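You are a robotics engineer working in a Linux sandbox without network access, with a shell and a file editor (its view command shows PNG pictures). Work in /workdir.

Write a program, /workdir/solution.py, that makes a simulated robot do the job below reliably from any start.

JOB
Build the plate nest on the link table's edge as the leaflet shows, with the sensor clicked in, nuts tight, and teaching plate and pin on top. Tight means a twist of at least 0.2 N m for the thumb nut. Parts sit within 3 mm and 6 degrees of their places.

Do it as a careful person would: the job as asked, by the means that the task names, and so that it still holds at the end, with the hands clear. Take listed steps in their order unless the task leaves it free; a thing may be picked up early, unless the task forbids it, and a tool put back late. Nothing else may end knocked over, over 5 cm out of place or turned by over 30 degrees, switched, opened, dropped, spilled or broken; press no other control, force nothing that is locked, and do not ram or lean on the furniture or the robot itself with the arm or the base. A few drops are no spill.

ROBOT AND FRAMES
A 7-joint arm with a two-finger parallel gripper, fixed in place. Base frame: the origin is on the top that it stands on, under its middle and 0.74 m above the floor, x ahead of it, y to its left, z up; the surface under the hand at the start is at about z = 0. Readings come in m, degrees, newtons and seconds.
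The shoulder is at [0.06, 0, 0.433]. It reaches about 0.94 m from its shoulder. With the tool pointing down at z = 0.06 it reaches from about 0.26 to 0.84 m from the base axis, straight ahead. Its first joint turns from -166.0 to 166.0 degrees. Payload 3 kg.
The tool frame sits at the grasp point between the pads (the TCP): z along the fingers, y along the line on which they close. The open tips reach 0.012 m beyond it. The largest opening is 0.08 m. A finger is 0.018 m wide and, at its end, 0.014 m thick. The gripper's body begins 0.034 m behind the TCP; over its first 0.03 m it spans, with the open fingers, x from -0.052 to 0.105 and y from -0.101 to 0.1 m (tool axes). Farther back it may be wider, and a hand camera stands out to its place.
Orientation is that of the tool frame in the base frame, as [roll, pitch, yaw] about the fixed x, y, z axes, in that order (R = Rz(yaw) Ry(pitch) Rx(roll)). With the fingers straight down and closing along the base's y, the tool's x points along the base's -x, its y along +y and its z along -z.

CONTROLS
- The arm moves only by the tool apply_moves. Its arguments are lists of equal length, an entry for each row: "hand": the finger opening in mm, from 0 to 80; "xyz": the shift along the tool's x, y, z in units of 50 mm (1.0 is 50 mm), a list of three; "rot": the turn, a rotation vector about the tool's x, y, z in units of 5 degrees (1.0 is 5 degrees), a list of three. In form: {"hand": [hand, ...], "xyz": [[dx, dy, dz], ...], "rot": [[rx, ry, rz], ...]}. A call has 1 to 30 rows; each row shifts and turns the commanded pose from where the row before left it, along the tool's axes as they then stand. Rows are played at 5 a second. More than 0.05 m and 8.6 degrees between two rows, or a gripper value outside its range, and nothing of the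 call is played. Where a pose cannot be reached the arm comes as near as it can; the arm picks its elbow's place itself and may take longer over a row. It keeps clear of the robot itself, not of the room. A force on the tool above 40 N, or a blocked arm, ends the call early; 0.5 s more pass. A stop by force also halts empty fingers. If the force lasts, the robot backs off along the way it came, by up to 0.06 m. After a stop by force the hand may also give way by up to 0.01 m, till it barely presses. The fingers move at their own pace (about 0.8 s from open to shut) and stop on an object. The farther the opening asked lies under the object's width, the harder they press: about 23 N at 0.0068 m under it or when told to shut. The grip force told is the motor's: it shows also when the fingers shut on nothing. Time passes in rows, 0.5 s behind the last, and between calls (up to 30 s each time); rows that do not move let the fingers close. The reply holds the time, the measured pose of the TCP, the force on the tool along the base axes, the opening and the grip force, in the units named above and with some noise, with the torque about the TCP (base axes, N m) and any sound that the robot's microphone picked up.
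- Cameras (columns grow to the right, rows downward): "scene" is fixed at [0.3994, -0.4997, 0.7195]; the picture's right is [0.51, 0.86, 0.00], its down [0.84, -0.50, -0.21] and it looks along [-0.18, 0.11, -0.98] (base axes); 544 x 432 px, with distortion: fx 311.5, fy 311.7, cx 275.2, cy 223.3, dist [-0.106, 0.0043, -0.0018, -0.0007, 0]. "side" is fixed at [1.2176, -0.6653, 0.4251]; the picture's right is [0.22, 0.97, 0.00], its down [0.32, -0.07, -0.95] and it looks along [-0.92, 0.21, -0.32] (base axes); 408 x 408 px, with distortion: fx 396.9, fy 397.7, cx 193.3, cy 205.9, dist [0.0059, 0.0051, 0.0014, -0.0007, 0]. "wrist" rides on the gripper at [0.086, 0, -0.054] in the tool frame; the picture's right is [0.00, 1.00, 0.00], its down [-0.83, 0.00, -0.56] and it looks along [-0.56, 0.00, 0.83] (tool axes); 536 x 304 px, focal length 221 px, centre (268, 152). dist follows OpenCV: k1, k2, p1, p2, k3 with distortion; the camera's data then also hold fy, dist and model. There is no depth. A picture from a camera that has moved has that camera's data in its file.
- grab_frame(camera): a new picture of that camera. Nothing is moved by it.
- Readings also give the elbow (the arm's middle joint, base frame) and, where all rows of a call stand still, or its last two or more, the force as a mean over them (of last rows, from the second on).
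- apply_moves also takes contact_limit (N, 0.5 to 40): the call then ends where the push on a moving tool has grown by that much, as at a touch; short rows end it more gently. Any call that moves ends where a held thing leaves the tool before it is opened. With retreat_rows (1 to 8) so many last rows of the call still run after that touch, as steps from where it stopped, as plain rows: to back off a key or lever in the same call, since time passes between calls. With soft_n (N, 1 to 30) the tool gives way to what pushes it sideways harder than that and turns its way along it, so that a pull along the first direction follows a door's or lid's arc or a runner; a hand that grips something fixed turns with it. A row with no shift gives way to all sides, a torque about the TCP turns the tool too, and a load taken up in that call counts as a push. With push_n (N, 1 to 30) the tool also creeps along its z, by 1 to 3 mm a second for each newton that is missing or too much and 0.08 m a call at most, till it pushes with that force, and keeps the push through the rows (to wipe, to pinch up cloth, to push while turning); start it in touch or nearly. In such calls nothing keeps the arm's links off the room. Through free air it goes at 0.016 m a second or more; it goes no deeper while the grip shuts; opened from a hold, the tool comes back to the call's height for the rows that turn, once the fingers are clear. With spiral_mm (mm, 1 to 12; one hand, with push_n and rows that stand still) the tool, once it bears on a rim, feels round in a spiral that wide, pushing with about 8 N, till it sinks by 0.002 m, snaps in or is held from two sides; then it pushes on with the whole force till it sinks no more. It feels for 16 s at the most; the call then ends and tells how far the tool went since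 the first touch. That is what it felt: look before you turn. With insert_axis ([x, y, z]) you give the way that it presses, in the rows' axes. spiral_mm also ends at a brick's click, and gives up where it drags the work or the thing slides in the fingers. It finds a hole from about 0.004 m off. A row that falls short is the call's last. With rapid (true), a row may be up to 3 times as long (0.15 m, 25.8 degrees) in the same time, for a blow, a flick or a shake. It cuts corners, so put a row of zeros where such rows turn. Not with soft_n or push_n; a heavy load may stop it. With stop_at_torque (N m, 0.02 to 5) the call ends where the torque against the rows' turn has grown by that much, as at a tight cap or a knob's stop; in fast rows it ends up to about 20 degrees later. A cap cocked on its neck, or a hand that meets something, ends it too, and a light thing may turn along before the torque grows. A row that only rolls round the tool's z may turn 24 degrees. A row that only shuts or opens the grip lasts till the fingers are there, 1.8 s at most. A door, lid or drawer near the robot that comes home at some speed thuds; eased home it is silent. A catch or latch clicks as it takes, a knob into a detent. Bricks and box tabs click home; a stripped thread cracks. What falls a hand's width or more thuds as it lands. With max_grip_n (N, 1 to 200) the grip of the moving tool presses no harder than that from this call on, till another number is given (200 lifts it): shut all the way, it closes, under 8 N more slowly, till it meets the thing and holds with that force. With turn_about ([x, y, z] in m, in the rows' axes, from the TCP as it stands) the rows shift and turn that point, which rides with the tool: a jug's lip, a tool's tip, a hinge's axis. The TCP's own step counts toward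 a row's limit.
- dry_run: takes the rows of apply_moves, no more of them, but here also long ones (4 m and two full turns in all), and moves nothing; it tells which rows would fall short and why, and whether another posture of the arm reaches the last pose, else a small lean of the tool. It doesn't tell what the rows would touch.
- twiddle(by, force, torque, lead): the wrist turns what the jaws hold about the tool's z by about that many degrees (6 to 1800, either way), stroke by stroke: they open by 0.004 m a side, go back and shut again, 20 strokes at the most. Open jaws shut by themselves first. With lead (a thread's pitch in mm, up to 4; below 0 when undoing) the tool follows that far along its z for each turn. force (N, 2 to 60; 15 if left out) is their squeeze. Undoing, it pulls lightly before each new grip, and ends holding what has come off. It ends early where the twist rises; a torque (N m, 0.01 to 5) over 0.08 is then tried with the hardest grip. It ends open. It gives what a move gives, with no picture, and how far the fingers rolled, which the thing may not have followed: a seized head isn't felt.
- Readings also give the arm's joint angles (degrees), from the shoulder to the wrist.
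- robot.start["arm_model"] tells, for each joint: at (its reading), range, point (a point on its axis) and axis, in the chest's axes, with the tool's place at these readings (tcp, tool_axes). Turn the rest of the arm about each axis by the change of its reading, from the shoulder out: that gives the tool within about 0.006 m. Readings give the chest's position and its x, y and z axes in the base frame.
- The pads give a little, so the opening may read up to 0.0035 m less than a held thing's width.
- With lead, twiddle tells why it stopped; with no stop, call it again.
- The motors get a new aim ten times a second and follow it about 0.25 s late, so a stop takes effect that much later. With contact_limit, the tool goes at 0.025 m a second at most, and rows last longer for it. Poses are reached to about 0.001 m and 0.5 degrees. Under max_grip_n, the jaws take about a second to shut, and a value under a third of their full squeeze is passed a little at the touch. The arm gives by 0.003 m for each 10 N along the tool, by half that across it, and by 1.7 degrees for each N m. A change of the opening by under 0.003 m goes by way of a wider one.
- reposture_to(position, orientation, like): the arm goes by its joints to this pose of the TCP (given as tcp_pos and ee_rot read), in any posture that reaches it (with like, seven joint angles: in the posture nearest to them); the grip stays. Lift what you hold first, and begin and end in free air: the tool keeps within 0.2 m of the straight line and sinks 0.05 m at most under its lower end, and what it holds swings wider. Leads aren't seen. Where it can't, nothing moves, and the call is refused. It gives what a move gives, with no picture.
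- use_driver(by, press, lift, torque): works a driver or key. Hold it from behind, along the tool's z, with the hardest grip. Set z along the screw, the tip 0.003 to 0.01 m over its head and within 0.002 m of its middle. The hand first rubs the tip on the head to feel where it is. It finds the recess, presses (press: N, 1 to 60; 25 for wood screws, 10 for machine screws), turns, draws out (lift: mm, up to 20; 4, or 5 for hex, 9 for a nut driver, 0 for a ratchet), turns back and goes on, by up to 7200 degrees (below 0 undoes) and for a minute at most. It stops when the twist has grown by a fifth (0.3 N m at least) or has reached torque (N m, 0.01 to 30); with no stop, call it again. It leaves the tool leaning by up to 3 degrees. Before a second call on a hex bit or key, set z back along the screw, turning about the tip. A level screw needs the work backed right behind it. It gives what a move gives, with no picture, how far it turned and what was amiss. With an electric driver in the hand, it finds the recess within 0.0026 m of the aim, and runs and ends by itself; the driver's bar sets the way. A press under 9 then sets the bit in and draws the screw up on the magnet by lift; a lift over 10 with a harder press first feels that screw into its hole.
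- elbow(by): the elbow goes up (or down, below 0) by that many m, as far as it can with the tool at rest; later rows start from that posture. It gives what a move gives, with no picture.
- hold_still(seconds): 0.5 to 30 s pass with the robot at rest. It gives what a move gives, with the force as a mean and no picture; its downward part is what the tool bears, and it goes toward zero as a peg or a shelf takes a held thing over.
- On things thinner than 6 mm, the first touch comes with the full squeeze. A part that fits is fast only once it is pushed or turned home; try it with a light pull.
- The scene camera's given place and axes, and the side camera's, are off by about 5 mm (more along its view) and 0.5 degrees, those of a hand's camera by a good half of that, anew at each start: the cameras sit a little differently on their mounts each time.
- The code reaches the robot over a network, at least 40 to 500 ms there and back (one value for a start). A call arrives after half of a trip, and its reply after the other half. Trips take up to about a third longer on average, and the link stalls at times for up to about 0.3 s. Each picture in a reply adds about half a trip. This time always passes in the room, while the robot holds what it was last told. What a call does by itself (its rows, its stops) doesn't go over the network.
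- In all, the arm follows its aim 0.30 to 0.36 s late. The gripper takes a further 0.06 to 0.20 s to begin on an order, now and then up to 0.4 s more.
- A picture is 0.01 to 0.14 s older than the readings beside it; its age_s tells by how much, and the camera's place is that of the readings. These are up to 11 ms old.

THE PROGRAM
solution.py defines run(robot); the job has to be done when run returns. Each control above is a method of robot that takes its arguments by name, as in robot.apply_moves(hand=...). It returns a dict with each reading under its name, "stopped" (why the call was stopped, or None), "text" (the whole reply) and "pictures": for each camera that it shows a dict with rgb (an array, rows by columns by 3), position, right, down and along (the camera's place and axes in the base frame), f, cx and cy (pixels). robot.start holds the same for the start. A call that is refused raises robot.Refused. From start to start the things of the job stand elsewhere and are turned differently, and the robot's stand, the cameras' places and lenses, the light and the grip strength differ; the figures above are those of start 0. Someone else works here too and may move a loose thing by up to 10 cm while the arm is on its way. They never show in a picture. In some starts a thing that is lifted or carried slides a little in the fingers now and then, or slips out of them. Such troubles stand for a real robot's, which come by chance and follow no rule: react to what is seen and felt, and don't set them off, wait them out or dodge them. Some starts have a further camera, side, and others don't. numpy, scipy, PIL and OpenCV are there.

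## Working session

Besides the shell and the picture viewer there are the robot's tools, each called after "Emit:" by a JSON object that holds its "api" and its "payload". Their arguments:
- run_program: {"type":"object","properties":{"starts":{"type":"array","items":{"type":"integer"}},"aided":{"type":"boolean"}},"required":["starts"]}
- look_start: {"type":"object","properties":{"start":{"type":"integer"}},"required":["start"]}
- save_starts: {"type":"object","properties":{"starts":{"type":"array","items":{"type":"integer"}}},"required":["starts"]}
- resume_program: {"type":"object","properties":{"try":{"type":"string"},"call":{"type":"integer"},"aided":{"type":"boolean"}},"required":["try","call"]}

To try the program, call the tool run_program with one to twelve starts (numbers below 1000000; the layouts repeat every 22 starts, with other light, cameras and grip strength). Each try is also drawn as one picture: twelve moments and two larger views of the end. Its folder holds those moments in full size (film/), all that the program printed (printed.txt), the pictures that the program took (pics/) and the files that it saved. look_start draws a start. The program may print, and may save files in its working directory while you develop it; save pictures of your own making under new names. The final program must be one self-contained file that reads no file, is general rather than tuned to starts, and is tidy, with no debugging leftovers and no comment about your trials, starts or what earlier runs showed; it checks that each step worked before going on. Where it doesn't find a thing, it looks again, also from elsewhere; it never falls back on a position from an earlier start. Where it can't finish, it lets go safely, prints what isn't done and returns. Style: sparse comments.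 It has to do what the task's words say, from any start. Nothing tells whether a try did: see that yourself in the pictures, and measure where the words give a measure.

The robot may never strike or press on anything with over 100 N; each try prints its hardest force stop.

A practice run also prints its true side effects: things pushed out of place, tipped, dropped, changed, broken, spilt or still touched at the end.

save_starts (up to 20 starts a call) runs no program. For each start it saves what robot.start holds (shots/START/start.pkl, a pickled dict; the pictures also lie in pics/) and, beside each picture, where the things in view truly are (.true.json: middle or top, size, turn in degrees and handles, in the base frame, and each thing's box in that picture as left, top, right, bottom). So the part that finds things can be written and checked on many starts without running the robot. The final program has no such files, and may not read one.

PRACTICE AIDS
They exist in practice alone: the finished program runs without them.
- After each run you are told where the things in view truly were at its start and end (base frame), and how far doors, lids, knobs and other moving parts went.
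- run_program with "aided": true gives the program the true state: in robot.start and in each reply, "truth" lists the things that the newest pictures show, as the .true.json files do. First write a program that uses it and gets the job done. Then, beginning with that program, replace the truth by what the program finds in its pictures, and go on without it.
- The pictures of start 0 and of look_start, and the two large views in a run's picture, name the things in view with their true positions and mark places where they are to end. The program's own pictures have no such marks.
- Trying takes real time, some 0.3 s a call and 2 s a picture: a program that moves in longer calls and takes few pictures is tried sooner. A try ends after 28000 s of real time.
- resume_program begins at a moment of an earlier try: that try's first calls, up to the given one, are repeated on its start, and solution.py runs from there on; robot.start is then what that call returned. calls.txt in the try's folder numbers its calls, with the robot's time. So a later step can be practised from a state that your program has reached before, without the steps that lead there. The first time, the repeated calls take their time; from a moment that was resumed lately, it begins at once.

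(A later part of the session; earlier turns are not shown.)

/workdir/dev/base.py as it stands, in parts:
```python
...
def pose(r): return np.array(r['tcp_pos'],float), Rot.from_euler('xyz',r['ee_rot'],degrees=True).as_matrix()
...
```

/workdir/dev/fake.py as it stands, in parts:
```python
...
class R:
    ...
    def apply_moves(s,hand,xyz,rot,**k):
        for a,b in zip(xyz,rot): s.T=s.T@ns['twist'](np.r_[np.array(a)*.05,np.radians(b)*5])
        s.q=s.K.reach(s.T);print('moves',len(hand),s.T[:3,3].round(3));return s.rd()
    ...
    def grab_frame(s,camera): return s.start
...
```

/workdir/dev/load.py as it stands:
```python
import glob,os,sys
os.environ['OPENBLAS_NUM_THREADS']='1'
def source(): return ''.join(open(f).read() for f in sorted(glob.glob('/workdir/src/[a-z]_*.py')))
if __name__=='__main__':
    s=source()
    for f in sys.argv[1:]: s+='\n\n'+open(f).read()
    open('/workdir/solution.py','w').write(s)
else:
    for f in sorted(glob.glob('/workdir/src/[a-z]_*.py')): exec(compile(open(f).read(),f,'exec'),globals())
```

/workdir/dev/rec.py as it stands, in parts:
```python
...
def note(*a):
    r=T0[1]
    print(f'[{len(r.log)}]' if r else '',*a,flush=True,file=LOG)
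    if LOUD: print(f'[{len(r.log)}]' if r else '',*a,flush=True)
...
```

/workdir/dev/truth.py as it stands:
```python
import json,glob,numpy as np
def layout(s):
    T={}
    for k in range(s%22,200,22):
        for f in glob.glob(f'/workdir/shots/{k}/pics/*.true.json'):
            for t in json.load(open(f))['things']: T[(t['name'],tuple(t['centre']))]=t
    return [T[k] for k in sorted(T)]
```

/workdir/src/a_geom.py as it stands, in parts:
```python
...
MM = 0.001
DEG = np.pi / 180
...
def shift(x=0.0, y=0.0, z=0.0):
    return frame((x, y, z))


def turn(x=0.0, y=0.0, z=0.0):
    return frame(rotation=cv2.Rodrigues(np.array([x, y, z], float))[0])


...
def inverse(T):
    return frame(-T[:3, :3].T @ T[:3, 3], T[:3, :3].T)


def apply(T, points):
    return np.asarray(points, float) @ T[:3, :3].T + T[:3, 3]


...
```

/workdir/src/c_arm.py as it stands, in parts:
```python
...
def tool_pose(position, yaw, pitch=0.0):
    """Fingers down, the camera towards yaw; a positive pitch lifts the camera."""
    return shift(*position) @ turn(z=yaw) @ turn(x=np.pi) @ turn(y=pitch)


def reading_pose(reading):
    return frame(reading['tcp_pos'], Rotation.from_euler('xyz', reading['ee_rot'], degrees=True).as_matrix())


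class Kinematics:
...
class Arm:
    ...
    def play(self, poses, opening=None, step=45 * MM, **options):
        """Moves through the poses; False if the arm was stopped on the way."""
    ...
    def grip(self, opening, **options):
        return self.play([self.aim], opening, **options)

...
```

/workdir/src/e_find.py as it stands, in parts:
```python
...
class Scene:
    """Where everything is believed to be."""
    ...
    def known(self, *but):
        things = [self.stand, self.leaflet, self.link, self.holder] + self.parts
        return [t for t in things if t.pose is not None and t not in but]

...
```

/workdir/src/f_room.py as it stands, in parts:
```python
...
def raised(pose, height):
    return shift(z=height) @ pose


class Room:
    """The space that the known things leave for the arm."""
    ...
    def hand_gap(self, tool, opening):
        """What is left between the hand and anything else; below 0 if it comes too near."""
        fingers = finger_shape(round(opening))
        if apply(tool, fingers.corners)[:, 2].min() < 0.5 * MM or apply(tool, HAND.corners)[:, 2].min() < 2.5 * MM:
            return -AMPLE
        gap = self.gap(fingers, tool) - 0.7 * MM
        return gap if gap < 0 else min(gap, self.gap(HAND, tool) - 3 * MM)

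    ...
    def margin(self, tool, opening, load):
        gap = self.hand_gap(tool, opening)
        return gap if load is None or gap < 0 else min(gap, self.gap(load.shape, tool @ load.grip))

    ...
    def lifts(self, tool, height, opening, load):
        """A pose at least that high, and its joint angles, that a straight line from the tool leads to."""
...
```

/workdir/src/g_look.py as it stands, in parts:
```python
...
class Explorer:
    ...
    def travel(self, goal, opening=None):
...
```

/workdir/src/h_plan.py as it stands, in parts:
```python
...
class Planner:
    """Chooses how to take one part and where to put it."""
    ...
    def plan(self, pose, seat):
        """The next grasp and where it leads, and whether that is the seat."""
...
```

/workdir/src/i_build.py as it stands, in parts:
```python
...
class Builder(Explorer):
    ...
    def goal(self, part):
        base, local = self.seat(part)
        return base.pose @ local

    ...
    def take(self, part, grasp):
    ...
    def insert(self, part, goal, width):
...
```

View /workdir/runs/013_start19/film.png

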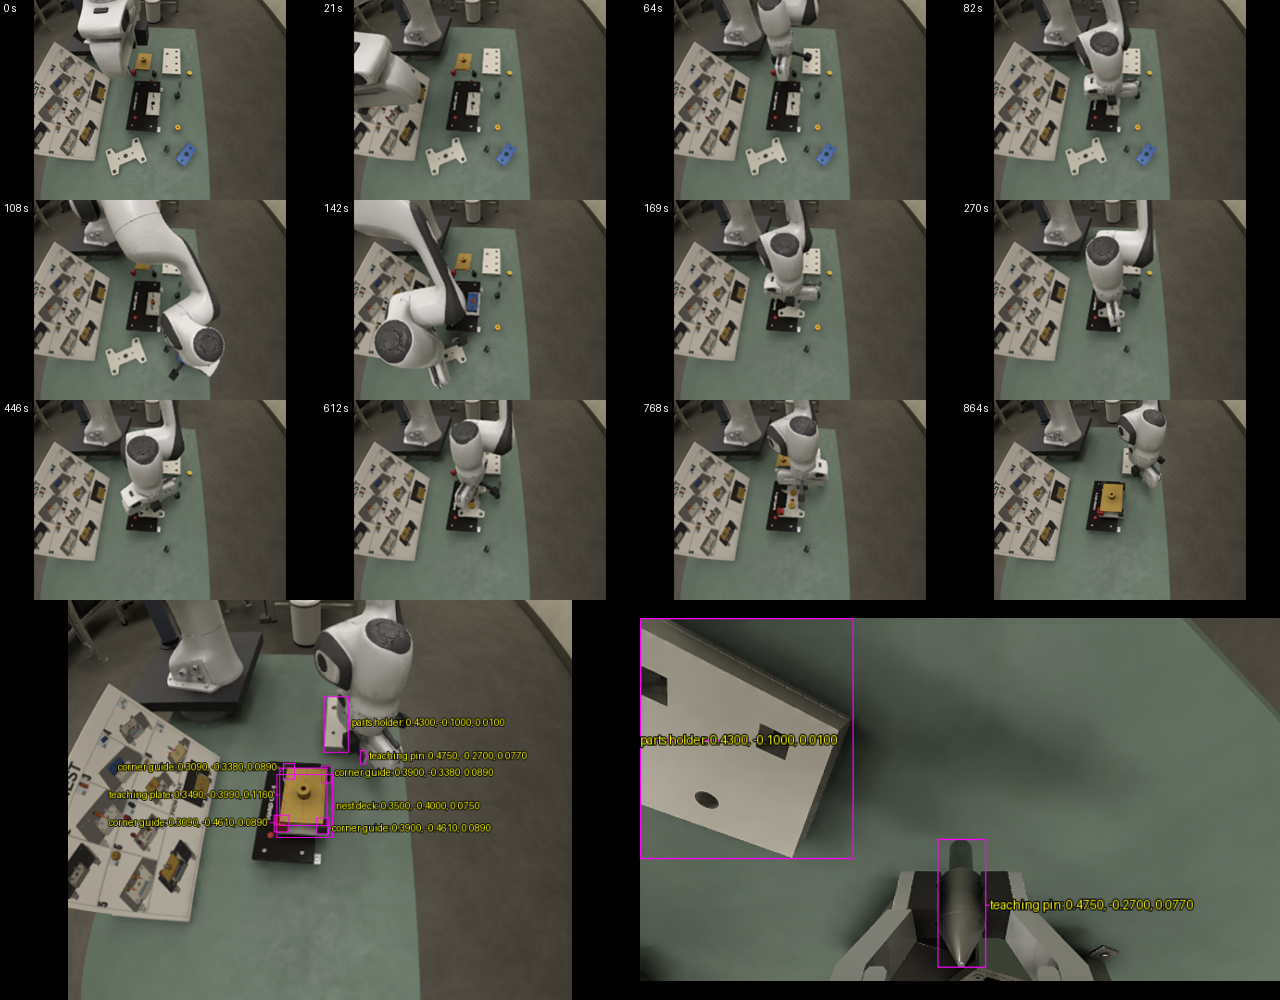

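```bash
cd /workdir; python3 - <<'EOF'
import pickle
L=pickle.load(open('runs/013_start19/log.pkl','rb'))['log']
print(L[36][2].keys())
for i in (36,37,74,95,98,119):
    n,kw,r,t=L[i-1];print('---',i,n);print(' | '.join(l for l in r['text'].split('\n') if not l.startswith(('tcp_pos','ee_rot','joint','elbow','chest','finger','time'))))
for i,(n,kw,r,t) in enumerate(L):
    ex={k:v for k,v in r.items() if k not in ('time','tcp_pos','ee_rot','ft_force','wrist_torque','finger_gap','finger_force','joint angles','elbow','chest position','chest axes','stopped','text','pictures')}
    if ex: print(i+1,n,ex)
EOF
sed -n '/PLAN plate/,$p' runs/013_start19/notes.txt | cut -c1-230; grep -o 'heard.*\|sound.*' runs/013_start19/calls.txt | head
```

```text
dict_keys(['stopped', 'text', 'time', 'tcp_pos', 'ee_rot', 'ft_force', 'mean force', 'wrist_torque', 'finger_gap', 'finger_force', 'joint angles', 'elbow', "joints allow a turn about the tool's z of", 'the tool went since the first touch', 'chest position', 'chest axes', 'stopped in row 3', 'pictures'])
--- 36 apply_moves
ft_force: [2.3, -2.5, -1.4] | wrist_torque: [0.05, 0.01, -0.03] | heard: snap | stopped in row 6: the force on the tool changed by as much as was asked; the commanded pose now lies on the row's line, as far along as the tool got
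--- 37 apply_moves
ft_force: [-0.6, -0.7, 2.3] | mean force: [0.3, -0.58, 8.34] | wrist_torque: [-0.01, 0.03, 0.06] | the tool went since the first touch: [0.0, 0.0, -0.0001] | stopped in row 3: it sank and bears again, or is held from two sides; the commanded pose is now the measured one
--- 74 apply_moves
ft_force: [-0.2, 0.3, -2.5] | wrist_torque: [0.0, -0.03, 0.01] | stopped in row 3: the force on the tool changed by as much as was asked; the commanded pose now lies on the row's line, as far along as the tool got
--- 95 twiddle
ft_force: [0.4, 1.0, 0.1] | mean force: [0.06, -0.16, -0.04] | wrist_torque: [0.01, -0.01, 0.02] | strokes: 7
--- 98 twiddle
ft_force: [0.4, -0.9, 0.5] | mean force: [0.11, -0.01, 0.07] | wrist_torque: [0.03, 0.01, 0.01] | strokes: 4 | stopped: the twist at the wrist rose to the torque asked for
--- 119 twiddle
ft_force: [1.3, 0.9, 0.6] | mean force: [-0.11, 0.01, 0.0] | wrist_torque: [-0.01, 0.01, 0.03] | strokes: 4 | stopped: the twist at the wrist rose to the torque asked for
2 grab_frame {'taken': ''}
5 grab_frame {'taken': ''}
7 grab_frame {'taken': ''}
10 grab_frame {'taken': ''}
12 grab_frame {'taken': ''}
14 grab_frame {'taken': ''}
16 grab_frame {'taken': ''}
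18 grab_frame {'taken': ''}
20 grab_frame {'taken': ''}
21 apply_moves {"joints allow a turn about the tool's z of": [40.0, -360.0]}
23 grab_frame {'taken': ''}
24 apply_moves {"joints allow a turn about the tool's z of": [130.0, -330.0]}
25 grab_frame {'taken': ''}
26 apply_moves {'mean force': [-0.19, -0.37, 0.09], "joints allow a turn about the tool's z of": [130.0, -330.0]}
27 apply_moves {'mean force': [-0.15, -0.1, 0.29], "joints allow a turn about the tool's z of": [130.0, -330.0]}
28 apply_moves {"joints allow a turn about the tool's z of": [120.0, -320.0]}
29 apply_moves {"joints allow a turn about the tool's z of": [120.0, -310.0]}
31 apply_moves {'mean force': [-0.02, -0.58, -0.45], "joints allow a turn about the tool's z of": [140.0, -280.0]}
32 grab_frame {'taken': ''}
33 apply_moves {'mean force': [0.0, 0.12, -0.29], "joints allow a turn about the tool's z of": [140.0, -280.0]}
34 grab_frame {'taken': ''}
35 apply_moves {"joints allow a turn about the tool's z of": [140.0, -280.0]}
36 apply_moves {"joints allow a turn about the tool's z of": [140.0, -280.0], 'heard': 'snap', 'stopped in row 6': "the force on the tool changed by as much as was asked; the commanded pose now lies on the row's line, as far along as the tool got"}
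37 apply_moves {'mean force': [0.3, -0.58, 8.34], "joints allow a turn about the tool's z of": [140.0, -280.0], 'the tool went since the first touch': [0.0, 0.0, -0.0001], 'stopped in row 3': 'it sank and bears again, or is held from two sides; the commanded pose is now the measured one'}
38 apply_moves {'mean force': [0.2, -0.01, 0.23], "joints allow a turn about the tool's z of": [140.0, -280.0]}
39 apply_moves {'mean force': [-0.18, 0.55, 0.23], "joints allow a turn about the tool's z of": [140.0, -280.0]}
40 grab_frame {'taken': ''}
41 apply_moves {"joints allow a turn about the tool's z of": [140.0, -280.0]}
43 grab_frame {'taken': ''}
44 apply_moves {"joints allow a turn about the tool's z of": [240.0, -110.0]}
45 grab_frame {'taken': ''}
46 apply_moves {'mean force': [0.1, 0.13, 0.11], "joints allow a turn about the tool's z of": [240.0, -110.0]}
47 apply_moves {'mean force': [-0.24, 0.2, 0.08], "joints allow a turn about the tool's z of": [240.0, -110.0]}
48 apply_moves {"joints allow a turn about the tool's z of": [240.0, -110.0]}
49 apply_moves {"joints allow a turn about the tool's z of": [250.0, -110.0]}
51 grab_frame {'taken': ''}
52 apply_moves {'mean force': [0.02, -0.35, -1.9], "joints allow a turn about the tool's z of": [130.0, -290.0]}
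53 grab_frame {'taken': ''}
54 apply_moves {"joints allow a turn about the tool's z of": [130.0, -290.0]}
55 apply_moves {"joints allow a turn about the tool's z of": [130.0, -290.0], 'stopped in row 8': "the force on the tool changed by as much as was asked; the commanded pose now lies on the row's line, as far along as the tool got"}
56 apply_moves {'mean force': [-0.27, 1.13, 4.09], "joints allow a turn about the tool's z of": [130.0, -290.0], 'the tool went since the first touch': [-0.0007, 0.0007, -0.0001], 'stopped in row 3': 'it sank and bears again, or is held from two sides; the commanded pose is now the measured one'}
57 apply_moves {'mean force': [0.51, 0.42, 0.22], "joints allow a turn about the tool's z of": [130.0, -290.0]}
58 apply_moves {'mean force': [-0.21, 0.14, -0.06], "joints allow a turn about the tool's z of": [130.0, -290.0]}
59 grab_frame {'taken': ''}
60 apply_moves {"joints allow a turn about the tool's z of": [130.0, -290.0]}
62 grab_frame {'taken': ''}
63 apply_moves {"joints allow a turn about the tool's z of": [70.0, -320.0]}
64 grab_frame {'taken': ''}
65 apply_moves {'mean force': [-0.08, 0.01, 0.43], "joints allow a turn about the tool's z of": [70.0, -320.0]}
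66 apply_moves {'mean force': [-0.06, 0.24, 0.53], "joints allow a turn about the tool's z of": [70.0, -320.0]}
67 apply_moves {"joints allow a turn about the tool's z of": [70.0, -320.0]}
68 apply_moves {"joints allow a turn about the tool's z of": [70.0, -320.0]}
70 grab_frame {'taken': ''}
71 apply_moves {'mean force': [-0.01, -0.21, -2.99], "joints allow a turn about the tool's z of": [130.0, -290.0]}
72 grab_frame {'taken': ''}
73 apply_moves {"joints allow a turn about the tool's z of": [130.0, -290.0]}
74 apply_moves {"joints allow a turn about the tool's z of": [130.0, -290.0], 'stopped in row 3': "the force on the tool changed by as much as was asked; the commanded pose now lies on the row's line, as far along as the tool got"}
75 apply_moves {'mean force': [-0.26, 1.05, 3.4], "joints allow a turn about the tool's z of": [130.0, -290.0], 'the tool went since the first touch': [-0.0008, 0.0008, -0.0001], 'stopped in row 3': 'it sank and bears again, or is held from two sides; the commanded pose is now the measured one'}
76 apply_moves {'mean force': [0.37, 0.03, -0.34], "joints allow a turn about the tool's z of": [130.0, -290.0]}
77 apply_moves {'mean force': [-0.21, 0.24, 0.39], "joints allow a turn about the tool's z of": [130.0, -290.0]}
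78 grab_frame {'taken': ''}
79 apply_moves {"joints allow a turn about the tool's z of": [130.0, -290.0]}
81 apply_moves {'mean force': [0.03, -0.15, -0.25], "joints allow a turn about the tool's z of": [220.0, -180.0]}
82 grab_frame {'taken': ''}
83 apply_moves {"joints allow a turn about the tool's z of": [220.0, -170.0]}
84 grab_frame {'taken': ''}
85 apply_moves {'mean force': [-0.13, -0.04, 0.22], "joints allow a turn about the tool's z of": [220.0, -170.0]}
86 apply_moves {'mean force': [0.17, -0.01, 0.35], "joints allow a turn about the tool's z of": [220.0, -170.0]}
87 apply_moves {"joints allow a turn about the tool's z of": [220.0, -170.0]}
88 apply_moves {"joints allow a turn about the tool's z of": [220.0, -170.0]}
90 grab_frame {'taken': ''}
91 apply_moves {'mean force': [-0.1, 0.03, -1.15], "joints allow a turn about the tool's z of": [360.0, -50.0]}
92 grab_frame {'taken': ''}
93 apply_moves {"joints allow a turn about the tool's z of": [360.0, -50.0]}
94 apply_moves {"joints allow a turn about the tool's z of": [360.0, -50.0], 'stopped in row 5': "the force on the tool changed by as much as was asked; the commanded pose now lies on the row's line, as far along as the tool got"}
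95 twiddle {'mean force': [0.06, -0.16, -0.04], 'fingers rolled': 1210.0, 'strokes': 7}
96 twiddle {'mean force': [0.2, -0.13, -0.11], 'fingers rolled': 930.0, 'strokes': 6}
97 twiddle {'mean force': [0.26, 0.26, 0.0], 'fingers rolled': 844.0, 'strokes': 7}
98 twiddle {'mean force': [0.11, -0.01, 0.07], 'fingers rolled': 154.0, 'strokes': 4}
99 apply_moves {'mean force': [-0.12, -0.08, 0.07], "joints allow a turn about the tool's z of": [160.0, -250.0]}
100 apply_moves {'mean force': [-0.08, 0.34, 0.54], "joints allow a turn about the tool's z of": [160.0, -250.0]}
101 grab_frame {'taken': ''}
102 apply_moves {"joints allow a turn about the tool's z of": [160.0, -250.0]}
104 grab_frame {'taken': ''}
105 apply_moves {"joints allow a turn about the tool's z of": [360.0, -60.0]}
106 grab_frame {'taken': ''}
107 apply_moves {'mean force': [-0.17, 0.09, 0.05], "joints allow a turn about the tool's z of": [360.0, -60.0]}
108 apply_moves {'mean force': [-0.35, -0.14, -0.02], "joints allow a turn about the tool's z of": [360.0, -60.0]}
109 apply_moves {"joints allow a turn about the tool's z of": [360.0, -60.0]}
110 apply_moves {"joints allow a turn about the tool's z of": [360.0, -60.0]}
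112 grab_frame {'taken': ''}
113 apply_moves {'mean force': [-0.07, 0.09, -0.68], "joints allow a turn about the tool's z of": [210.0, -210.0]}
114 grab_frame {'taken': ''}
115 apply_moves {"joints allow a turn about the tool's z of": [210.0, -210.0]}
116 apply_moves {"joints allow a turn about the tool's z of": [210.0, -210.0], 'stopped in row 5': "the force on the tool changed by as much as was asked; the commanded pose now lies on the row's line, as far along as the tool got"}
117 twiddle {'mean force': [0.17, 0.03, 0.17], 'fingers rolled': 1090.0, 'strokes': 7}
118 twiddle {'mean force': [-0.6, 0.02, 0.33], 'fingers rolled': 900.0, 'strokes': 6}
119 twiddle {'mean force': [-0.11, 0.01, 0.0], 'fingers rolled': 266.0, 'strokes': 4}
120 apply_moves {'mean force': [0.05, 0.06, 0.08], "joints allow a turn about the tool's z of": [110.0, -320.0]}
121 apply_moves {'mean force': [-0.09, 0.09, 0.43], "joints allow a turn about the tool's z of": [100.0, -320.0]}
122 grab_frame {'taken': ''}
123 apply_moves {"joints allow a turn about the tool's z of": [100.0, -320.0]}
126 apply_moves {'mean force': [-0.11, 0.02, 0.07], "joints allow a turn about the tool's z of": [310.0, -150.0]}
127 grab_frame {'taken': ''}
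128 apply_moves {"joints allow a turn about the tool's z of": [290.0, -130.0]}
129 grab_frame {'taken': ''}
130 apply_moves {'mean force': [0.19, 0.03, 0.16], "joints allow a turn about the tool's z of": [290.0, -130.0]}
131 apply_moves {'mean force': [-0.12, -0.07, -0.27], "joints allow a turn about the tool's z of": [290.0, -130.0]}
132 apply_moves {"joints allow a turn about the tool's z of": [310.0, -150.0]}
133 apply_moves {"joints allow a turn about the tool's z of": [290.0, -140.0]}
135 apply_moves {'mean force': [-0.02, -0.07, -0.36], "joints allow a turn about the tool's z of": [220.0, -190.0]}
136 grab_frame {'taken': ''}
137 apply_moves {'mean force': [0.17, 0.17, -0.35], "joints allow a turn about the tool's z of": [220.0, -190.0]}
138 grab_frame {'taken': ''}
139 apply_moves {"joints allow a turn about the tool's z of": [220.0, -190.0]}
140 apply_moves {"joints allow a turn about the tool's z of": [220.0, -190.0], 'stopped in row 7': "the force on the tool changed by as much as was asked; the commanded pose now lies on the row's line, as far along as the tool got"}
141 apply_moves {'mean force': [0.05, 0.33, 7.34], "joints allow a turn about the tool's z of": [230.0, -190.0], 'the tool went since the first touch': [-0.0003, 0.0005, 0.0002], 'stopped in row 3': 'it sank and bears again, or is held from two sides; the commanded pose is now the measured one'}
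142 apply_moves {'mean force': [0.33, -0.15, 0.13], "joints allow a turn about the tool's z of": [230.0, -190.0]}
143 apply_moves {'mean force': [-0.32, 0.25, 0.41], "joints allow a turn about the tool's z of": [220.0, -190.0]}
144 grab_frame {'taken': ''}
145 apply_moves {"joints allow a turn about the tool's z of": [220.0, -190.0]}
147 grab_frame {'taken': ''}
148 apply_moves {"joints allow a turn about the tool's z of": [210.0, -200.0]}
149 grab_frame {'taken': ''}
150 apply_moves {'mean force': [0.04, -0.19, 0.11], "joints allow a turn about the tool's z of": [210.0, -200.0]}
151 apply_moves {'mean force': [-0.11, -0.15, 0.06], "joints allow a turn about the tool's z of": [210.0, -200.0]}
152 apply_moves {"joints allow a turn about the tool's z of": [210.0, -200.0]}
153 apply_moves {"joints allow a turn about the tool's z of": [210.0, -200.0]}
155 apply_moves {'mean force': [-0.25, 0.22, -0.38], "joints allow a turn about the tool's z of": [50.0, -360.0]}
156 grab_frame {'taken': ''}
157 apply_moves {'mean force': [0.05, 0.18, -0.69], "joints allow a turn about the tool's z of": [50.0, -360.0]}
158 grab_frame {'taken': ''}
159 apply_moves {"joints allow a turn about the tool's z of": [50.0, -360.0]}
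160 apply_moves {"joints allow a turn about the tool's z of": [50.0, -360.0], 'stopped in row 4': "the force on the tool changed by as much as was asked; the commanded pose now lies on the row's line, as far along as the tool got"}
161 apply_moves {'mean force': [-0.59, 0.62, 7.1], "joints allow a turn about the tool's z of": [60.0, -360.0], 'the tool went since the first touch': [0.0, -0.0008, 0.0002], 'stopped in row 3': 'it sank and bears again, or is held from two sides; the commanded pose is now the measured one'}
162 apply_moves {'mean force': [-0.29, 0.4, 0.24], "joints allow a turn about the tool's z of": [60.0, -360.0]}
163 apply_moves {'mean force': [-0.08, 0.22, 0.2], "joints allow a turn about the tool's z of": [40.0, -360.0]}
164 grab_frame {'taken': ''}
165 apply_moves {"joints allow a turn about the tool's z of": [40.0, -360.0]}
167 apply_moves {'mean force': [0.48, -0.2, -0.51], "joints allow a turn about the tool's z of": [110.0, -330.0]}
168 grab_frame {'taken': ''}
169 apply_moves {"joints allow a turn about the tool's z of": [140.0, -360.0]}
170 grab_frame {'taken': ''}
171 apply_moves {'mean force': [0.3, -0.02, 0.04], "joints allow a turn about the tool's z of": [140.0, -360.0]}
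172 apply_moves {'mean force': [-0.16, -0.07, 0.45], "joints allow a turn about the tool's z of": [140.0, -360.0]}
173 apply_moves {"joints allow a turn about the tool's z of": [110.0, -330.0]}
174 apply_moves {"joints allow a turn about the tool's z of": [100.0, -330.0]}
176 grab_frame {'taken': ''}
177 apply_moves {'mean force': [0.18, 0.08, -0.23], "joints allow a turn about the tool's z of": [300.0, -120.0]}
178 grab_frame {'taken': ''}
179 apply_moves {"joints allow a turn about the tool's z of": [300.0, -120.0]}
180 apply_moves {"joints allow a turn about the tool's z of": [300.0, -120.0], 'stopped in row 7': "the force on the tool changed by as much as was asked; the commanded pose now lies on the row's line, as far along as the tool got"}
181 apply_moves {'mean force': [-1.1, 1.26, 7.35], "joints allow a turn about the tool's z of": [300.0, -120.0], 'the tool went since the first touch': [-0.0007, 0.0006, 0.0], 'stopped in row 3': 'it sank and bears again, or is held from two sides; the commanded pose is now the measured one'}
182 apply_moves {'mean force': [0.11, -0.06, 0.15], "joints allow a turn about the tool's z of": [300.0, -120.0]}
183 apply_moves {'mean force': [-0.15, 0.16, 0.31], "joints allow a turn about the tool's z of": [300.0, -120.0]}
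184 grab_frame {'taken': ''}
185 apply_moves {"joints allow a turn about the tool's z of": [300.0, -120.0]}
187 grab_frame {'taken': ''}
188 apply_moves {"joints allow a turn about the tool's z of": [80.0, -290.0]}
189 grab_frame {'taken': ''}
190 apply_moves {'mean force': [0.02, -0.1, 0.12], "joints allow a turn about the tool's z of": [80.0, -290.0]}
191 apply_moves {'mean force': [0.05, -0.04, 0.27], "joints allow a turn about the tool's z of": [80.0, -290.0]}
192 apply_moves {"joints allow a turn about the tool's z of": [80.0, -290.0]}
193 apply_moves {"joints allow a turn about the tool's z of": [90.0, -290.0]}
195 grab_frame {'taken': ''}
196 apply_moves {'mean force': [0.0, -0.17, -0.31], "joints allow a turn about the tool's z of": [210.0, -190.0]}
197 grab_frame {'taken': ''}
198 apply_moves {"joints allow a turn about the tool's z of": [210.0, -190.0]}
199 apply_moves {"joints allow a turn about the tool's z of": [210.0, -190.0], 'stopped in row 7': "the force on the tool changed by as much as was asked; the commanded pose now lies on the row's line, as far along as the tool got"}
200 apply_moves {'mean force': [0.51, 1.29, 7.49], "joints allow a turn about the tool's z of": [210.0, -190.0], 'the tool went since the first touch': [-0.0002, 0.0007, 0.0002], 'stopped in row 3': 'it sank and bears again, or is held from two sides; the commanded pose is now the measured one'}
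201 apply_moves {'mean force': [-0.08, -0.1, 0.09], "joints allow a turn about the tool's z of": [210.0, -190.0]}
202 apply_moves {'mean force': [-0.26, 0.33, 0.17], "joints allow a turn about the tool's z of": [210.0, -190.0]}
203 grab_frame {'taken': ''}
204 apply_moves {"joints allow a turn about the tool's z of": [210.0, -190.0]}
206 apply_moves {'mean force': [-0.07, 0.16, -0.29], "joints allow a turn about the tool's z of": [190.0, -250.0]}
207 grab_frame {'taken': ''}
208 apply_moves {"joints allow a turn about the tool's z of": [210.0, -260.0]}
209 grab_frame {'taken': ''}
210 apply_moves {'mean force': [-0.28, 0.17, 0.88], "joints allow a turn about the tool's z of": [210.0, -260.0]}
211 apply_moves {'mean force': [0.23, -0.25, 1.73], "joints allow a turn about the tool's z of": [210.0, -260.0]}
212 apply_moves {"joints allow a turn about the tool's z of": [200.0, -250.0]}
213 apply_moves {"joints allow a turn about the tool's z of": [190.0, -230.0]}
216 grab_frame {'taken': ''}
217 apply_moves {'mean force': [0.06, -0.16, -2.6], "joints allow a turn about the tool's z of": [210.0, -200.0]}
218 grab_frame {'taken': ''}
219 apply_moves {"joints allow a turn about the tool's z of": [210.0, -200.0]}
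220 apply_moves {"joints allow a turn about the tool's z of": [210.0, -200.0], 'stopped in row 7': "the force on the tool changed by as much as was asked; the commanded pose now lies on the row's line, as far along as the tool got"}
221 apply_moves {'mean force': [-0.11, 1.31, 5.26], "joints allow a turn about the tool's z of": [210.0, -200.0], 'the tool went since the first touch': [-0.0018, 0.001, 0.001], 'stopped in row 3': 'it sank and bears again, or is held from two sides; the commanded pose is now the measured one'}
222 apply_moves {'mean force': [0.26, -0.08, -0.44], "joints allow a turn about the tool's z of": [210.0, -200.0]}
223 apply_moves {'mean force': [-0.12, 0.28, 0.53], "joints allow a turn about the tool's z of": [210.0, -200.0]}
224 grab_frame {'taken': ''}
225 apply_moves {"joints allow a turn about the tool's z of": [210.0, -200.0]}
227 apply_moves {'mean force': [0.12, 0.11, -0.46], "joints allow a turn about the tool's z of": [50.0, -360.0]}
228 grab_frame {'taken': ''}
229 apply_moves {"joints allow a turn about the tool's z of": [50.0, -360.0]}
230 grab_frame {'taken': ''}
231 apply_moves {'mean force': [0.14, -0.12, 0.19], "joints allow a turn about the tool's z of": [50.0, -360.0]}
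232 apply_moves {'mean force': [0.23, -0.28, 0.44], "joints allow a turn about the tool's z of": [50.0, -360.0]}
233 apply_moves {"joints allow a turn about the tool's z of": [50.0, -360.0]}
[203] PLAN plate (90, 10, 0) True 1.3
[207] hover plate e0.66 c0.97 px1040 at [ 0.2664 -0.1045 -0.    ] [-0.0012 -0.0004 -0.    ]
[209]   adjust plate e0.69 c0.98 px2449 at [ 2.662e-01 -1.045e-01 -2.000e-04] [-0.21 -0.01 -0.19] [ 0. -0.  0.]
[211] gap 28.0 28.0 33.1 [-1.4 -1.1  7.8]
[216]   adjust deck e0.47 c0.03 px596 at [ 0.3493 -0.3994  0.0692] [-0.31 -0.1  -0.35] [-0.   -0.11  0.21]
[216]   adjust plate e0.65 c0.95 px1413 at [ 0.349  -0.3994  0.1298] [-0.1   0.18  0.04] [-0.12 -0.1   0.11]
[218]   adjust deck e0.48 c0.08 px389 at [ 0.3493 -0.3995  0.0691] [ 0.03 -0.1  -0.03] [-0.   -0.01 -0.16]
[218]   adjust plate e0.70 c0.95 px1420 at [ 0.3491 -0.3993  0.1137] [-0.2  -0.02  0.06] [-0.1  -0.11 -0.11]
[219] above off [-0.27  0.33 12.48] F [0.2, -0.4, -2.2] gap 28.0 | time: 833.4 None
[220] STOP apply_moves stopped in row 7: the force on the tool changed by as much as was asked; the commanded pose now lies on the row's line, as far along as the 
[220] down off [-0.17 -0.37  1.38] F [0.0, -0.4, -2.0] gap 28.0 | time: 835.6 None
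[221] STOP apply_moves stopped in row 3: it sank and bears again, or is held from two sides; the commanded pose is now the measured one
[221] spiral off [-1.67  0.53  2.28] F [1.5, -0.2, -0.2] gap 28.0 | time: 842.2 None
[224]   adjust plate e0.64 c0.97 px1000 at [ 0.3494 -0.3991  0.1012] [0.12 0.5  1.65] [-0.03  0.35  0.  ]
[224] checkpoint
[224] PLAN pin (0, 0, 0) True 0.5
[228] hover pin e0.42 c0.65 px222 at [ 0.4752 -0.2707 -0.    ] [-0.0003  0.0004 -0.    ]
[230]   adjust pin e0.42 c0.74 px602 at [ 4.750e-01 -2.707e-01 -2.000e-04] [-0.24 -0.01 -0.2 ] [-0.  0. -0.]
[232] gap 14.8 16.0 33.0 [-0.4  0.8  7. ]
```

```bash
cd /workdir; cat > dev/resume.py <<'EOF'
def resumed(robot,run,state):
    old=pickle.load(open(f'/workdir/runs/{run}/log.pkl','rb'))['start'];now=robot.start
    robot.start=old;b=Builder(robot);b.arm.take(now,rebase=True)
    st=pickle.load(open(f'/workdir/runs/{run}/state{state}.pkl','rb'));s=b.scene
    for t in [s.link,s.leaflet,s.holder]+s.parts:
        t.pose,t.grip,t.seated=st['things'][t.name]
        if t.name==st['held']: b.held=t
    s.table=st['table'];b.lens.__dict__.update(st['lens']);b.arm.opening=st['opening']
    return b
EOF
cat > dev/x_nut.py <<'EOF'
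def brief(b,what,ref):
    r=b.arm.reading
    note(what,'t',r['time'],'off',((b.arm.pose-ref)[:3,3]/MM).round(1),'F',r.get('mean force',r['ft_force']),'T',r['wrist_torque'],'gap',round(b.arm.gap,1),'j7',r['joint angles'][6],r.get('heard',''))
def roll(b,deg,dz,opening,per=24,**kw):
    n=int(np.ceil(abs(deg)/per));arm=b.arm
    r=b.robot.apply_moves(hand=[opening]*n,xyz=[[0,0,dz/n/50]]*n,rot=[[0,0,deg/n/5]]*n,**kw)
    arm.aim=arm.aim@shift(z=dz*MM)@turn(z=deg*DEG);arm.opening=opening;arm.take(r)
    return not r['stopped']
def run(robot):
    b=resumed(robot,'013_start19',78);arm=b.arm;arm.opening=0
    ref=arm.pose.copy();brief(b,'start',ref)
    note([t for t in robot.robot.start.get('truth',[]) if 'nut' in t['name']])
    roll(b,300,0.0,0,stop_at_torque=0.1);brief(b,'first',ref)
    for k in range(10):
        arm.grip(36);roll(b,-300,0,36);brief(b,' back',ref);arm.grip(0);brief(b,' shut',ref)
        ok=roll(b,300,0.83,0,stop_at_torque=0.1);brief(b,'turned',ref)
        if not ok: break
    for k in range(2):
        arm.grip(36);roll(b,-60,0,36);arm.grip(0);brief(b,' shut',ref)
        ok=roll(b,60,0,0,per=2,stop_at_torque=0.28);brief(b,'tight',ref)
    arm.grip(40);arm.play([raised(arm.aim,.06)]*3);r=robot.grab_frame(camera='wrist');note([t for t in r.get('truth',[]) if 'nut' in t['name']])
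    plate=b.named['plate'];b.named['first nut'].pose=b.goal(b.named['first nut'])
    for push in (4,8):
        at=apply(plate.pose,(0,-0.028,0.0072+0.012));tool=tool_pose(at,180*DEG)
        b.travel(raised(tool,.03),0);arm.play([raised(tool,-.004)],step=.003,contact_limit=2);brief(b,'touch',tool)
        d=inverse(arm.aim)[:3,:3]@np.array([0,-.03,0])/(50*MM)/10
        arm.take(robot.apply_moves(hand=[0]*10,xyz=[d.tolist()]*10,rot=[[0,0,0]]*10,push_n=push),rebase=True);brief(b,'slid',tool)
        arm.play([raised(arm.aim,.08)]*3,60);r=robot.grab_frame(camera='wrist');t=[t for t in r['truth'] if 'teaching plate' in t['name']][0];note(t)
        plate.pose=shift(*t['centre'][:2],0)@turn(z=t['yaw']*DEG)
EOF
python3 dev/load.py dev/resume.py dev/x_nut.py dev/rec.py
```

```text
(no output)
```

Emit:
{"api": "resume_program", "payload": {"try": "013_start19", "call": 94, "aided": true}}

```text
start 19: the program ran to its end; ended at 317 s after 51 calls; force stops 1, the hardest at 40 N; side effects: none; picture: runs/014_start19/film.png
truly, at the start (base frame, m): height spacer middle [0.502, -0.606, 0.009], turned 55.0 degrees; nest deck middle [0.253, -0.627, 0.005], turned 27.0 degrees; corner guide middle [0.339, -0.212, 0.022], turned 170.0 degrees; corner guide middle [0.226, -0.21, 0.022], turned -107.0 degrees; corner guide middle [0.421, -0.591, 0.022], turned 156.0 degrees; corner guide middle [0.46, -0.339, 0.022], turned -75.0 degrees; teaching plate middle [0.266, -0.105, 0.015], turned 88.0 degrees; teaching pin middle [0.475, -0.27, 0.025], turned 19.0 degrees; plate sensor middle [0.328, -0.263, 0.018], turned 93.0 degrees; thumb nut middle [0.465, -0.494, 0.009], turned -45.0 degrees; thumb nut middle [0.53, -0.186, 0.009], turned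 178.0 degrees; leaflet middle [0.013, -0.457, 0.133], turned 94.0 degrees
truly, at the end (base frame, m): height spacer middle [0.35, -0.4, 0.061], turned -90.0 degrees; nest deck middle [0.35, -0.4, 0.075], turned 89.0 degrees; corner guide middle [0.339, -0.212, 0.022], turned 170.0 degrees; corner guide middle [0.226, -0.21, 0.022], turned -107.0 degrees; corner guide middle [0.421, -0.591, 0.022], turned 156.0 degrees; corner guide middle [0.46, -0.339, 0.022], turned -75.0 degrees; teaching plate middle [0.267, -0.135, 0.015], turned 88.0 degrees; teaching pin middle [0.475, -0.27, 0.025], turned 19.0 degrees; plate sensor middle [0.35, -0.4, 0.063], turned 108.0 degrees; thumb nut middle [0.35, -0.43, 0.088], turned 60.0 degrees; thumb nut middle [0.53, -0.186, 0.009], turned 178.0 degrees; parts holder middle [0.43, -0.1, 0.01], turned 90.0 degrees; leaflet middle [0.013, -0.457, 0.133], turned 94.0 degrees
cpu 3 real 461 calls 51
```

```bash
cd /workdir; d=$(ls -d runs/* | tail -1); echo $d; cut -c1-260 $d/notes.txt
```

```text
runs/014_start19
[0] start t 199.2 off [0. 0. 0.] F [-1.3, -0.2, -0.5] T [-0.02, -0.02, -0.03] gap 26.1 j7 -192.4 
[0] [{'name': 'thumb nut', 'centre': [0.35, -0.43, 0.095], 'size': [0.027, 0.027, 0.017], 'yaw': 78.0, 'tilt': 0, 'foot_top_z': [0.086, 0.103]}, {'name': 'thumb nut', 'centre': [0.53, -0.186, 0.009], 'size': [0.027, 0.027, 0.017], 'yaw': 178.0, 'tilt': 0, 'foo
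[1] first t 203.6 off [-0.9  0.9 -0.9] F [-6.7, 7.8, 1.6] T [-0.12, -0.16, 0.05] gap 25.8 j7 58.3 
[3]  back t 209.3 off [ 0.6 -0.6  0.1] F [-0.1, 0.1, 0.2] T [0.02, -0.01, -0.02] gap 35.5 j7 -191.8 
[4]  shut t 210.5 off [ 0.6 -0.5  0. ] F [0.27, 0.34, 0.11] T [-0.05, 0.0, 0.02] gap 26.0 j7 -191.6 
[5] turned t 214.0 off [ 0.6  1.5 -1.3] F [-2.8, 9.3, 1.5] T [-0.1, -0.15, 0.04] gap 26.0 j7 58.3 
[7]  back t 220.5 off [ 0.2 -0.9 -1.5] F [-0.5, 0.1, -0.4] T [-0.03, 0.01, 0.0] gap 36.2 j7 -191.7 
[8]  shut t 221.8 off [ 0.6 -0.4 -1.6] F [0.11, 0.71, 0.51] T [-0.05, 0.05, -0.01] gap 26.0 j7 -191.5 
[9] turned t 225.2 off [ 0.7  1.8 -2.7] F [-2.1, 5.8, -1.2] T [-0.06, -0.03, 0.0] gap 26.0 j7 58.1 
[11]  back t 230.5 off [ 0.4 -0.3 -3.2] F [-0.2, 0.3, 1.1] T [0.0, 0.02, 0.0] gap 35.6 j7 -190.2 
[12]  shut t 231.7 off [ 0.2 -0.4 -3. ] F [0.12, 0.62, 0.37] T [-0.01, -0.01, 0.0] gap 25.6 j7 -190.5 
[13] turned t 235.1 off [ 0.5  1.5 -4.2] F [-2.1, 7.8, 0.3] T [-0.06, -0.15, 0.0] gap 25.6 j7 58.1 
[15]  back t 240.5 off [ 0.3 -0.6 -4.1] F [0.1, -0.4, -0.9] T [0.01, 0.04, -0.02] gap 35.6 j7 -191.6 
[16]  shut t 242.0 off [ 0.6 -0.2 -4.3] F [0.47, 0.83, -0.13] T [0.05, -0.03, -0.01] gap 25.5 j7 -191.5 
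[17] turned t 245.4 off [ 0.5  1.7 -5.2] F [-2.9, 6.7, 0.5] T [-0.08, -0.19, 0.0] gap 25.5 j7 57.9 
[19]  back t 250.5 off [ 0.6 -0.5 -6. ] F [0.1, 0.0, 0.6] T [-0.01, 0.01, 0.03] gap 36.0 j7 -192.3 
[20]  shut t 252.0 off [ 0.5 -0.3 -5.9] F [0.52, 1.37, 0.01] T [-0.09, 0.02, 0.03] gap 26.1 j7 -191.9 
[21] turned t 255.4 off [ 0.8  1.7 -6.8] F [-2.7, 6.5, 1.2] T [-0.12, -0.15, 0.03] gap 26.1 j7 57.7 
[23]  back t 260.9 off [ 0.5 -0.8 -6.4] F [0.2, -0.6, 0.1] T [0.04, 0.0, 0.0] gap 35.7 j7 -191.4 
[24]  shut t 262.4 off [ 0.7 -0.4 -6.6] F [0.27, 0.51, 0.15] T [-0.02, 0.0, -0.02] gap 25.8 j7 -191.2 
[25] STOP apply_moves stopped in row 13: the torque grew by the amount asked; the commanded pose is now the measured one
[25] turned t 266.0 off [-1.1  0.8 -7.1] F [-2.2, 0.4, -1.1] T [0.04, -0.03, -0.03] gap 25.8 j7 50.9 
[28]  shut t 270.6 off [-1.1  1.1 -7.5] F [-2.61, -0.04, 0.4] T [0.12, 0.03, -0.02] gap 25.9 j7 -4.3 
[29] tight t 277.4 off [-0.9  1.  -7.6] F [-1.9, 0.7, 0.5] T [-0.09, 0.03, 0.08] gap 25.9 j7 50.5 
[32]  shut t 281.6 off [-1.3  1.4 -7.3] F [-1.77, -0.25, 0.23] T [-0.01, 0.0, 0.03] gap 25.9 j7 -4.0 
[33] STOP apply_moves stopped in row 10: the torque grew by the amount asked; the commanded pose is now the measured one
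[33] tight t 286.5 off [-1.2  1.4 -7.4] F [-1.2, -0.9, 0.7] T [0.03, 0.05, -0.19] gap 25.9 j7 12.3 
[36] [{'name': 'thumb nut', 'centre': [0.35, -0.43, 0.088], 'size': [0.027, 0.027, 0.017], 'yaw': 60.0, 'tilt': 0, 'foot_top_z': [0.08, 0.097]}, {'name': 'thumb nut', 'centre': [0.53, -0.186, 0.009], 'size': [0.027, 0.027, 0.017], 'yaw': 178.0, 'tilt': 0, 'foo
[41] STOP apply_moves stopped in row 12: the force on the tool changed by as much as was asked; the commanded pose now lies on the row's line, as far along as the
[41] touch t 300.0 off [-0.1  0.5  1.1] F [-0.8, -0.5, 0.2] T [0.03, 0.0, -0.01] gap 0.0 j7 -24.4 
[42] STOP apply_moves stopped in row 5: the force on the tool passed its limit at 40 N (the readings are from after the stop); the commanded pose is now the measu
[42] slid t 301.7 off [ 0.6 -9.4  1.2] F [-0.2, -0.4, 0.9] T [0.01, 0.01, 0.0] gap 1.8 j7 -25.3 
[44] {'name': 'teaching plate', 'centre': [0.267, -0.107, 0.015], 'size': [0.128, 0.086, 0.03], 'yaw': 88.0, 'tilt': 0, 'foot_top_z': [0.0, 0.03]}
[48] STOP apply_moves stopped in row 12: the force on the tool changed by as much as was asked; the commanded pose now lies on the row's line, as far along as the
[48] touch t 312.1 off [ 0.1 -0.7  1. ] F [0.0, -0.1, 0.7] T [0.03, -0.02, 0.02] gap 0.0 j7 -23.1 
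[49] slid t 314.9 off [  0.1 -28.8   1. ] F [-0.6, 5.2, 9.2] T [0.04, 0.03, -0.01] gap 0.0 j7 -25.5 
[51] {'name': 'teaching plate', 'centre': [0.267, -0.135, 0.015], 'size': [0.128, 0.086, 0.03], 'yaw': 88.0, 'tilt': 0, 'foot_top_z': [0.0, 0.03]}
```

```bash
cd /workdir; sed -n '1,2p;116,120p' runs/014_start19/calls.txt | cut -c1-150
cat > dev/x_nut.py <<'EOF'
def run(robot):
    b=resumed(robot,'013_start19',78);arm=b.arm;arm.opening=0
    def roll(deg,op,per=24,still=0):
        n=int(np.ceil(abs(deg)/per));r=robot.apply_moves(hand=[op]*(n+still),xyz=[[0,0,0]]*(n+still),rot=[[0,0,deg/n/5]]*n+[[0,0,0]]*still);arm.take(r,True);return r
    roll(230,0);out=[];a=230
    for k in range(32):
        r=roll(10 if k<9 else 4,0,10);a+=10 if k<9 else 4
        r2=robot.grab_frame(camera='wrist') if k%6==0 else {}
        out.append(f"{a}:{r['wrist_torque'][2]}{r.get('heard','')}"+''.join(f"(yaw {t['yaw']})" for t in r2.get('truth',[]) if 'nut' in t['name'] and t['centre'][2]>.05))
        if k==8: arm.grip(36);roll(-200,36);arm.grip(0)
    note(' '.join(out))
EOF
python3 dev/load.py dev/resume.py dev/x_nut.py dev/rec.py
cat > dev/t6.py <<'EOF'
import sys;sys.path.insert(0,'dev')
from data import *
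L=pickle.load(open('runs/013_start19/log.pkl','rb'));st=pickle.load(open('runs/013_start19/state224.pkl','rb'));s=Scene();K=Kinematics(L['start'])
for t in [s.link,s.leaflet,s.holder]+s.parts: t.pose,t.grip,t.seated=st['things'][t.name]
s.table=st['table'];pin=s.parts[-1];seat=s.parts[-2].pose@shift(z=.0117)
g,goal,_,c=Planner(s,K,pin).plan(pin.pose,seat);pin.grip=g.grip
r=L['log'][-1][2];T=reading_pose(r);q=np.radians(r['joint angles']);R=Room(s.known(pin),K);G=raised(goal@inverse(g.grip),.038)
for h in (0,.12,.15,.19,.24,.29):
    a=R.lifts(T,h,15,pin);b=R.lifts(G,h,15,pin);print(h,a and np.degrees(a[1]).round(),b and np.degrees(b[1]).round(),R.margin(G,15,pin),R.hand_gap(G,15),R.margin(raised(T,max(h-T[2,3],0)),15,pin))
EOF
python3 dev/t6.py
```

```text
1 3.6 s reposture_to
2 3.8 s grab_frame
116 257.5 s apply_moves
117 260.9 s apply_moves
118 262.4 s apply_moves
119 266.0 s apply_moves
120 267.8 s apply_moves
0 [-33.  34.  -0. 134.   0.  13. 115.] [-54.  18.  -0. 138.  -0.  24. -39.] 0.017 0.017 0.017
0.12 None [-54.  18.  -0. 138.  -0.  24. -39.] 0.017 0.017 0.017
0.15 None [-54.  18.  -0. 138.  -0.  24. -39.] 0.017 0.017 0.017
0.19 None [-54.  17.  -0. 138.  -0.  25. -39.] 0.017 0.017 0.017
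0.24 None [-54.  10.  -0. 139.  -0.  32. -39.] 0.017 0.017 0.017
0.29 None [-54.   3.  -0. 138.  -0.  39. -39.] 0.017 0.017 0.017
```

Emit:
{"api": "resume_program", "payload": {"try": "014_start19", "call": 118, "aided": true}}

```text
start 19: the program ran to its end; ended at 306 s after 42 calls; force stops 1, the hardest at 40 N; side effects: ho nut0 is still touched; picture: runs/015_start19/film.png
truly, at the start (base frame, m): height spacer middle [0.502, -0.606, 0.009], turned 55.0 degrees; nest deck middle [0.253, -0.627, 0.005], turned 27.0 degrees; corner guide middle [0.339, -0.212, 0.022], turned 170.0 degrees; corner guide middle [0.226, -0.21, 0.022], turned -107.0 degrees; corner guide middle [0.421, -0.591, 0.022], turned 156.0 degrees; corner guide middle [0.46, -0.339, 0.022], turned -75.0 degrees; teaching plate middle [0.266, -0.105, 0.015], turned 88.0 degrees; teaching pin middle [0.475, -0.27, 0.025], turned 19.0 degrees; plate sensor middle [0.328, -0.263, 0.018], turned 93.0 degrees; thumb nut middle [0.465, -0.494, 0.009], turned -45.0 degrees; thumb nut middle [0.53, -0.186, 0.009], turned 178.0 degrees; leaflet middle [0.013, -0.457, 0.133], turned 94.0 degrees
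truly, at the end (base frame, m): height spacer middle [0.35, -0.4, 0.061], turned -90.0 degrees; nest deck middle [0.35, -0.4, 0.075], turned 89.0 degrees; corner guide middle [0.339, -0.212, 0.022], turned 170.0 degrees; corner guide middle [0.226, -0.21, 0.022], turned -107.0 degrees; corner guide middle [0.421, -0.591, 0.022], turned 156.0 degrees; corner guide middle [0.46, -0.339, 0.022], turned -75.0 degrees; teaching plate middle [0.266, -0.105, 0.015], turned 88.0 degrees; teaching pin middle [0.475, -0.27, 0.025], turned 19.0 degrees; plate sensor middle [0.35, -0.4, 0.063], turned 108.0 degrees; thumb nut middle [0.35, -0.43, 0.088], turned 46.0 degrees; thumb nut middle [0.53, -0.186, 0.009], turned 178.0 degrees; leaflet middle [0.013, -0.457, 0.133], turned 94.0 degrees; parts holder middle [0.43, -0.1, 0.01], turned 90.0 degrees
cpu 3 real 249 calls 42
```

```bash
cd /workdir; d=$(ls -d runs/* | tail -1); echo $d; cut -c1-900 $d/notes.txt
```

```text
runs/015_start19
[15] STOP apply_moves stopped in row 1: the force on the tool passed its limit at 40 N (the readings are from after the stop); the commanded pose is now the measu
[42] 240:0.03(yaw -170.0) 250:0.02 260:0.05 270:0.08 280:0.03 290:-0.02pop 300:0.05snap(yaw 130.0) 310:0.18 320:0.24 324:0.05 328:-0.01 332:0.02 336:-0.02(yaw 94.0) 340:0.05 344:0.04 348:0.06 352:0.1 356:0.09 360:0.13(yaw 70.0) 364:0.2 368:0.22 372:0.28 376:0.22 380:0.17 384:0.12(yaw 59.0) 388:0.0 392:0.24 396:0.34 400:0.35 404:0.37 408:0.42(yaw 46.0) 412:0.35
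```

```bash
cd /workdir; python3 - <<'EOF'
import pickle
L=pickle.load(open('runs/015_start19/log.pkl','rb'))['log']
for i,(n,kw,r,t) in enumerate(L):
    if n=='apply_moves' and (5<i<17 or i>26): print(i+1,r['tcp_pos'],r['ee_rot'],r['ft_force'],r['wrist_torque'][2],r['finger_gap'],r.get('heard',''))
EOF
```

```text
7 [0.3517, -0.4284, 0.0928] [-179.4, -0.5, 45.2] [-2.1, 7.4, 0.7] 0.03 0.0258 
8 [0.352, -0.4288, 0.0927] [-179.3, -0.3, 35.2] [-2.4, 7.2, -1.0] -0.02 0.0258 pop
9 [0.352, -0.4292, 0.0929] [-179.1, 0.0, 25.1] [-2.8, 7.9, -0.2] 0.05 0.0258 snap
11 [0.3522, -0.4294, 0.093] [-179.1, 0.0, 15.6] [-1.3, 4.3, 1.0] 0.18 0.0258 
12 [0.3522, -0.4297, 0.093] [-179.2, 0.1, 5.4] [-1.1, 3.1, 0.3] 0.24 0.0258 
13 [0.3522, -0.4319, 0.0938] [-179.2, 0.1, 5.2] [-0.1, -0.2, 0.3] 0.01 0.0358 
14 [0.3517, -0.4315, 0.0935] [179.5, -0.2, -154.7] [-0.2, 0.4, 1.0] 0.01 0.0358 
15 [0.3508, -0.4298, 0.0934] [179.3, 0.1, -154.9] [-0.3, 1.4, 1.4] 0.0 0.0264 
16 [0.3508, -0.4298, 0.0934] [179.2, 0.1, -158.7] [-2.4, 1.3, 4.1] 0.05 0.0264 
17 [0.3508, -0.4298, 0.0934] [179.1, -0.1, -163.1] [0.0, 0.4, 2.9] -0.01 0.0264 
28 [0.3509, -0.4302, 0.0933] [179.4, -0.7, 161.4] [-0.2, -0.9, 3.4] 0.2 0.0264 
29 [0.3509, -0.4302, 0.0932] [179.4, -0.7, 157.5] [-0.8, -1.1, 3.4] 0.22 0.0264 
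30 [0.351, -0.4303, 0.0932] [179.6, -0.6, 153.7] [0.0, 0.1, 2.7] 0.28 0.0264 
31 [0.351, -0.4305, 0.0933] [179.5, -0.7, 149.6] [-0.3, -2.4, 2.5] 0.22 0.0267 
32 [0.3506, -0.43, 0.0934] [179.6, -0.7, 145.4] [0.2, -3.2, 1.1] 0.17 0.0263 
33 [0.3506, -0.43, 0.0933] [179.6, -0.8, 141.3] [-0.7, -1.2, -0.5] 0.12 0.0261 
35 [0.3506, -0.43, 0.0933] [179.7, -0.8, 137.2] [0.1, 0.5, 0.0] 0.0 0.026 
36 [0.3506, -0.43, 0.0933] [179.7, -0.9, 133.7] [-0.5, 0.3, 0.2] 0.24 0.0259 
37 [0.3505, -0.4299, 0.0933] [179.8, -0.8, 129.7] [-0.2, -3.1, -1.3] 0.34 0.0259 
38 [0.3504, -0.4299, 0.0933] [179.8, -0.9, 125.8] [-0.7, -2.7, 0.2] 0.35 0.0259 
39 [0.3504, -0.4298, 0.0933] [179.8, -1.1, 121.7] [-0.2, -2.7, 0.0] 0.37 0.0259 
40 [0.3504, -0.4298, 0.0933] [179.9, -1.0, 117.8] [-3.8, -2.6, 2.5] 0.42 0.026 
42 [0.3505, -0.4301, 0.0933] [-180.0, -0.9, 113.7] [-0.1, -3.9, -1.2] 0.35 0.0263 
```

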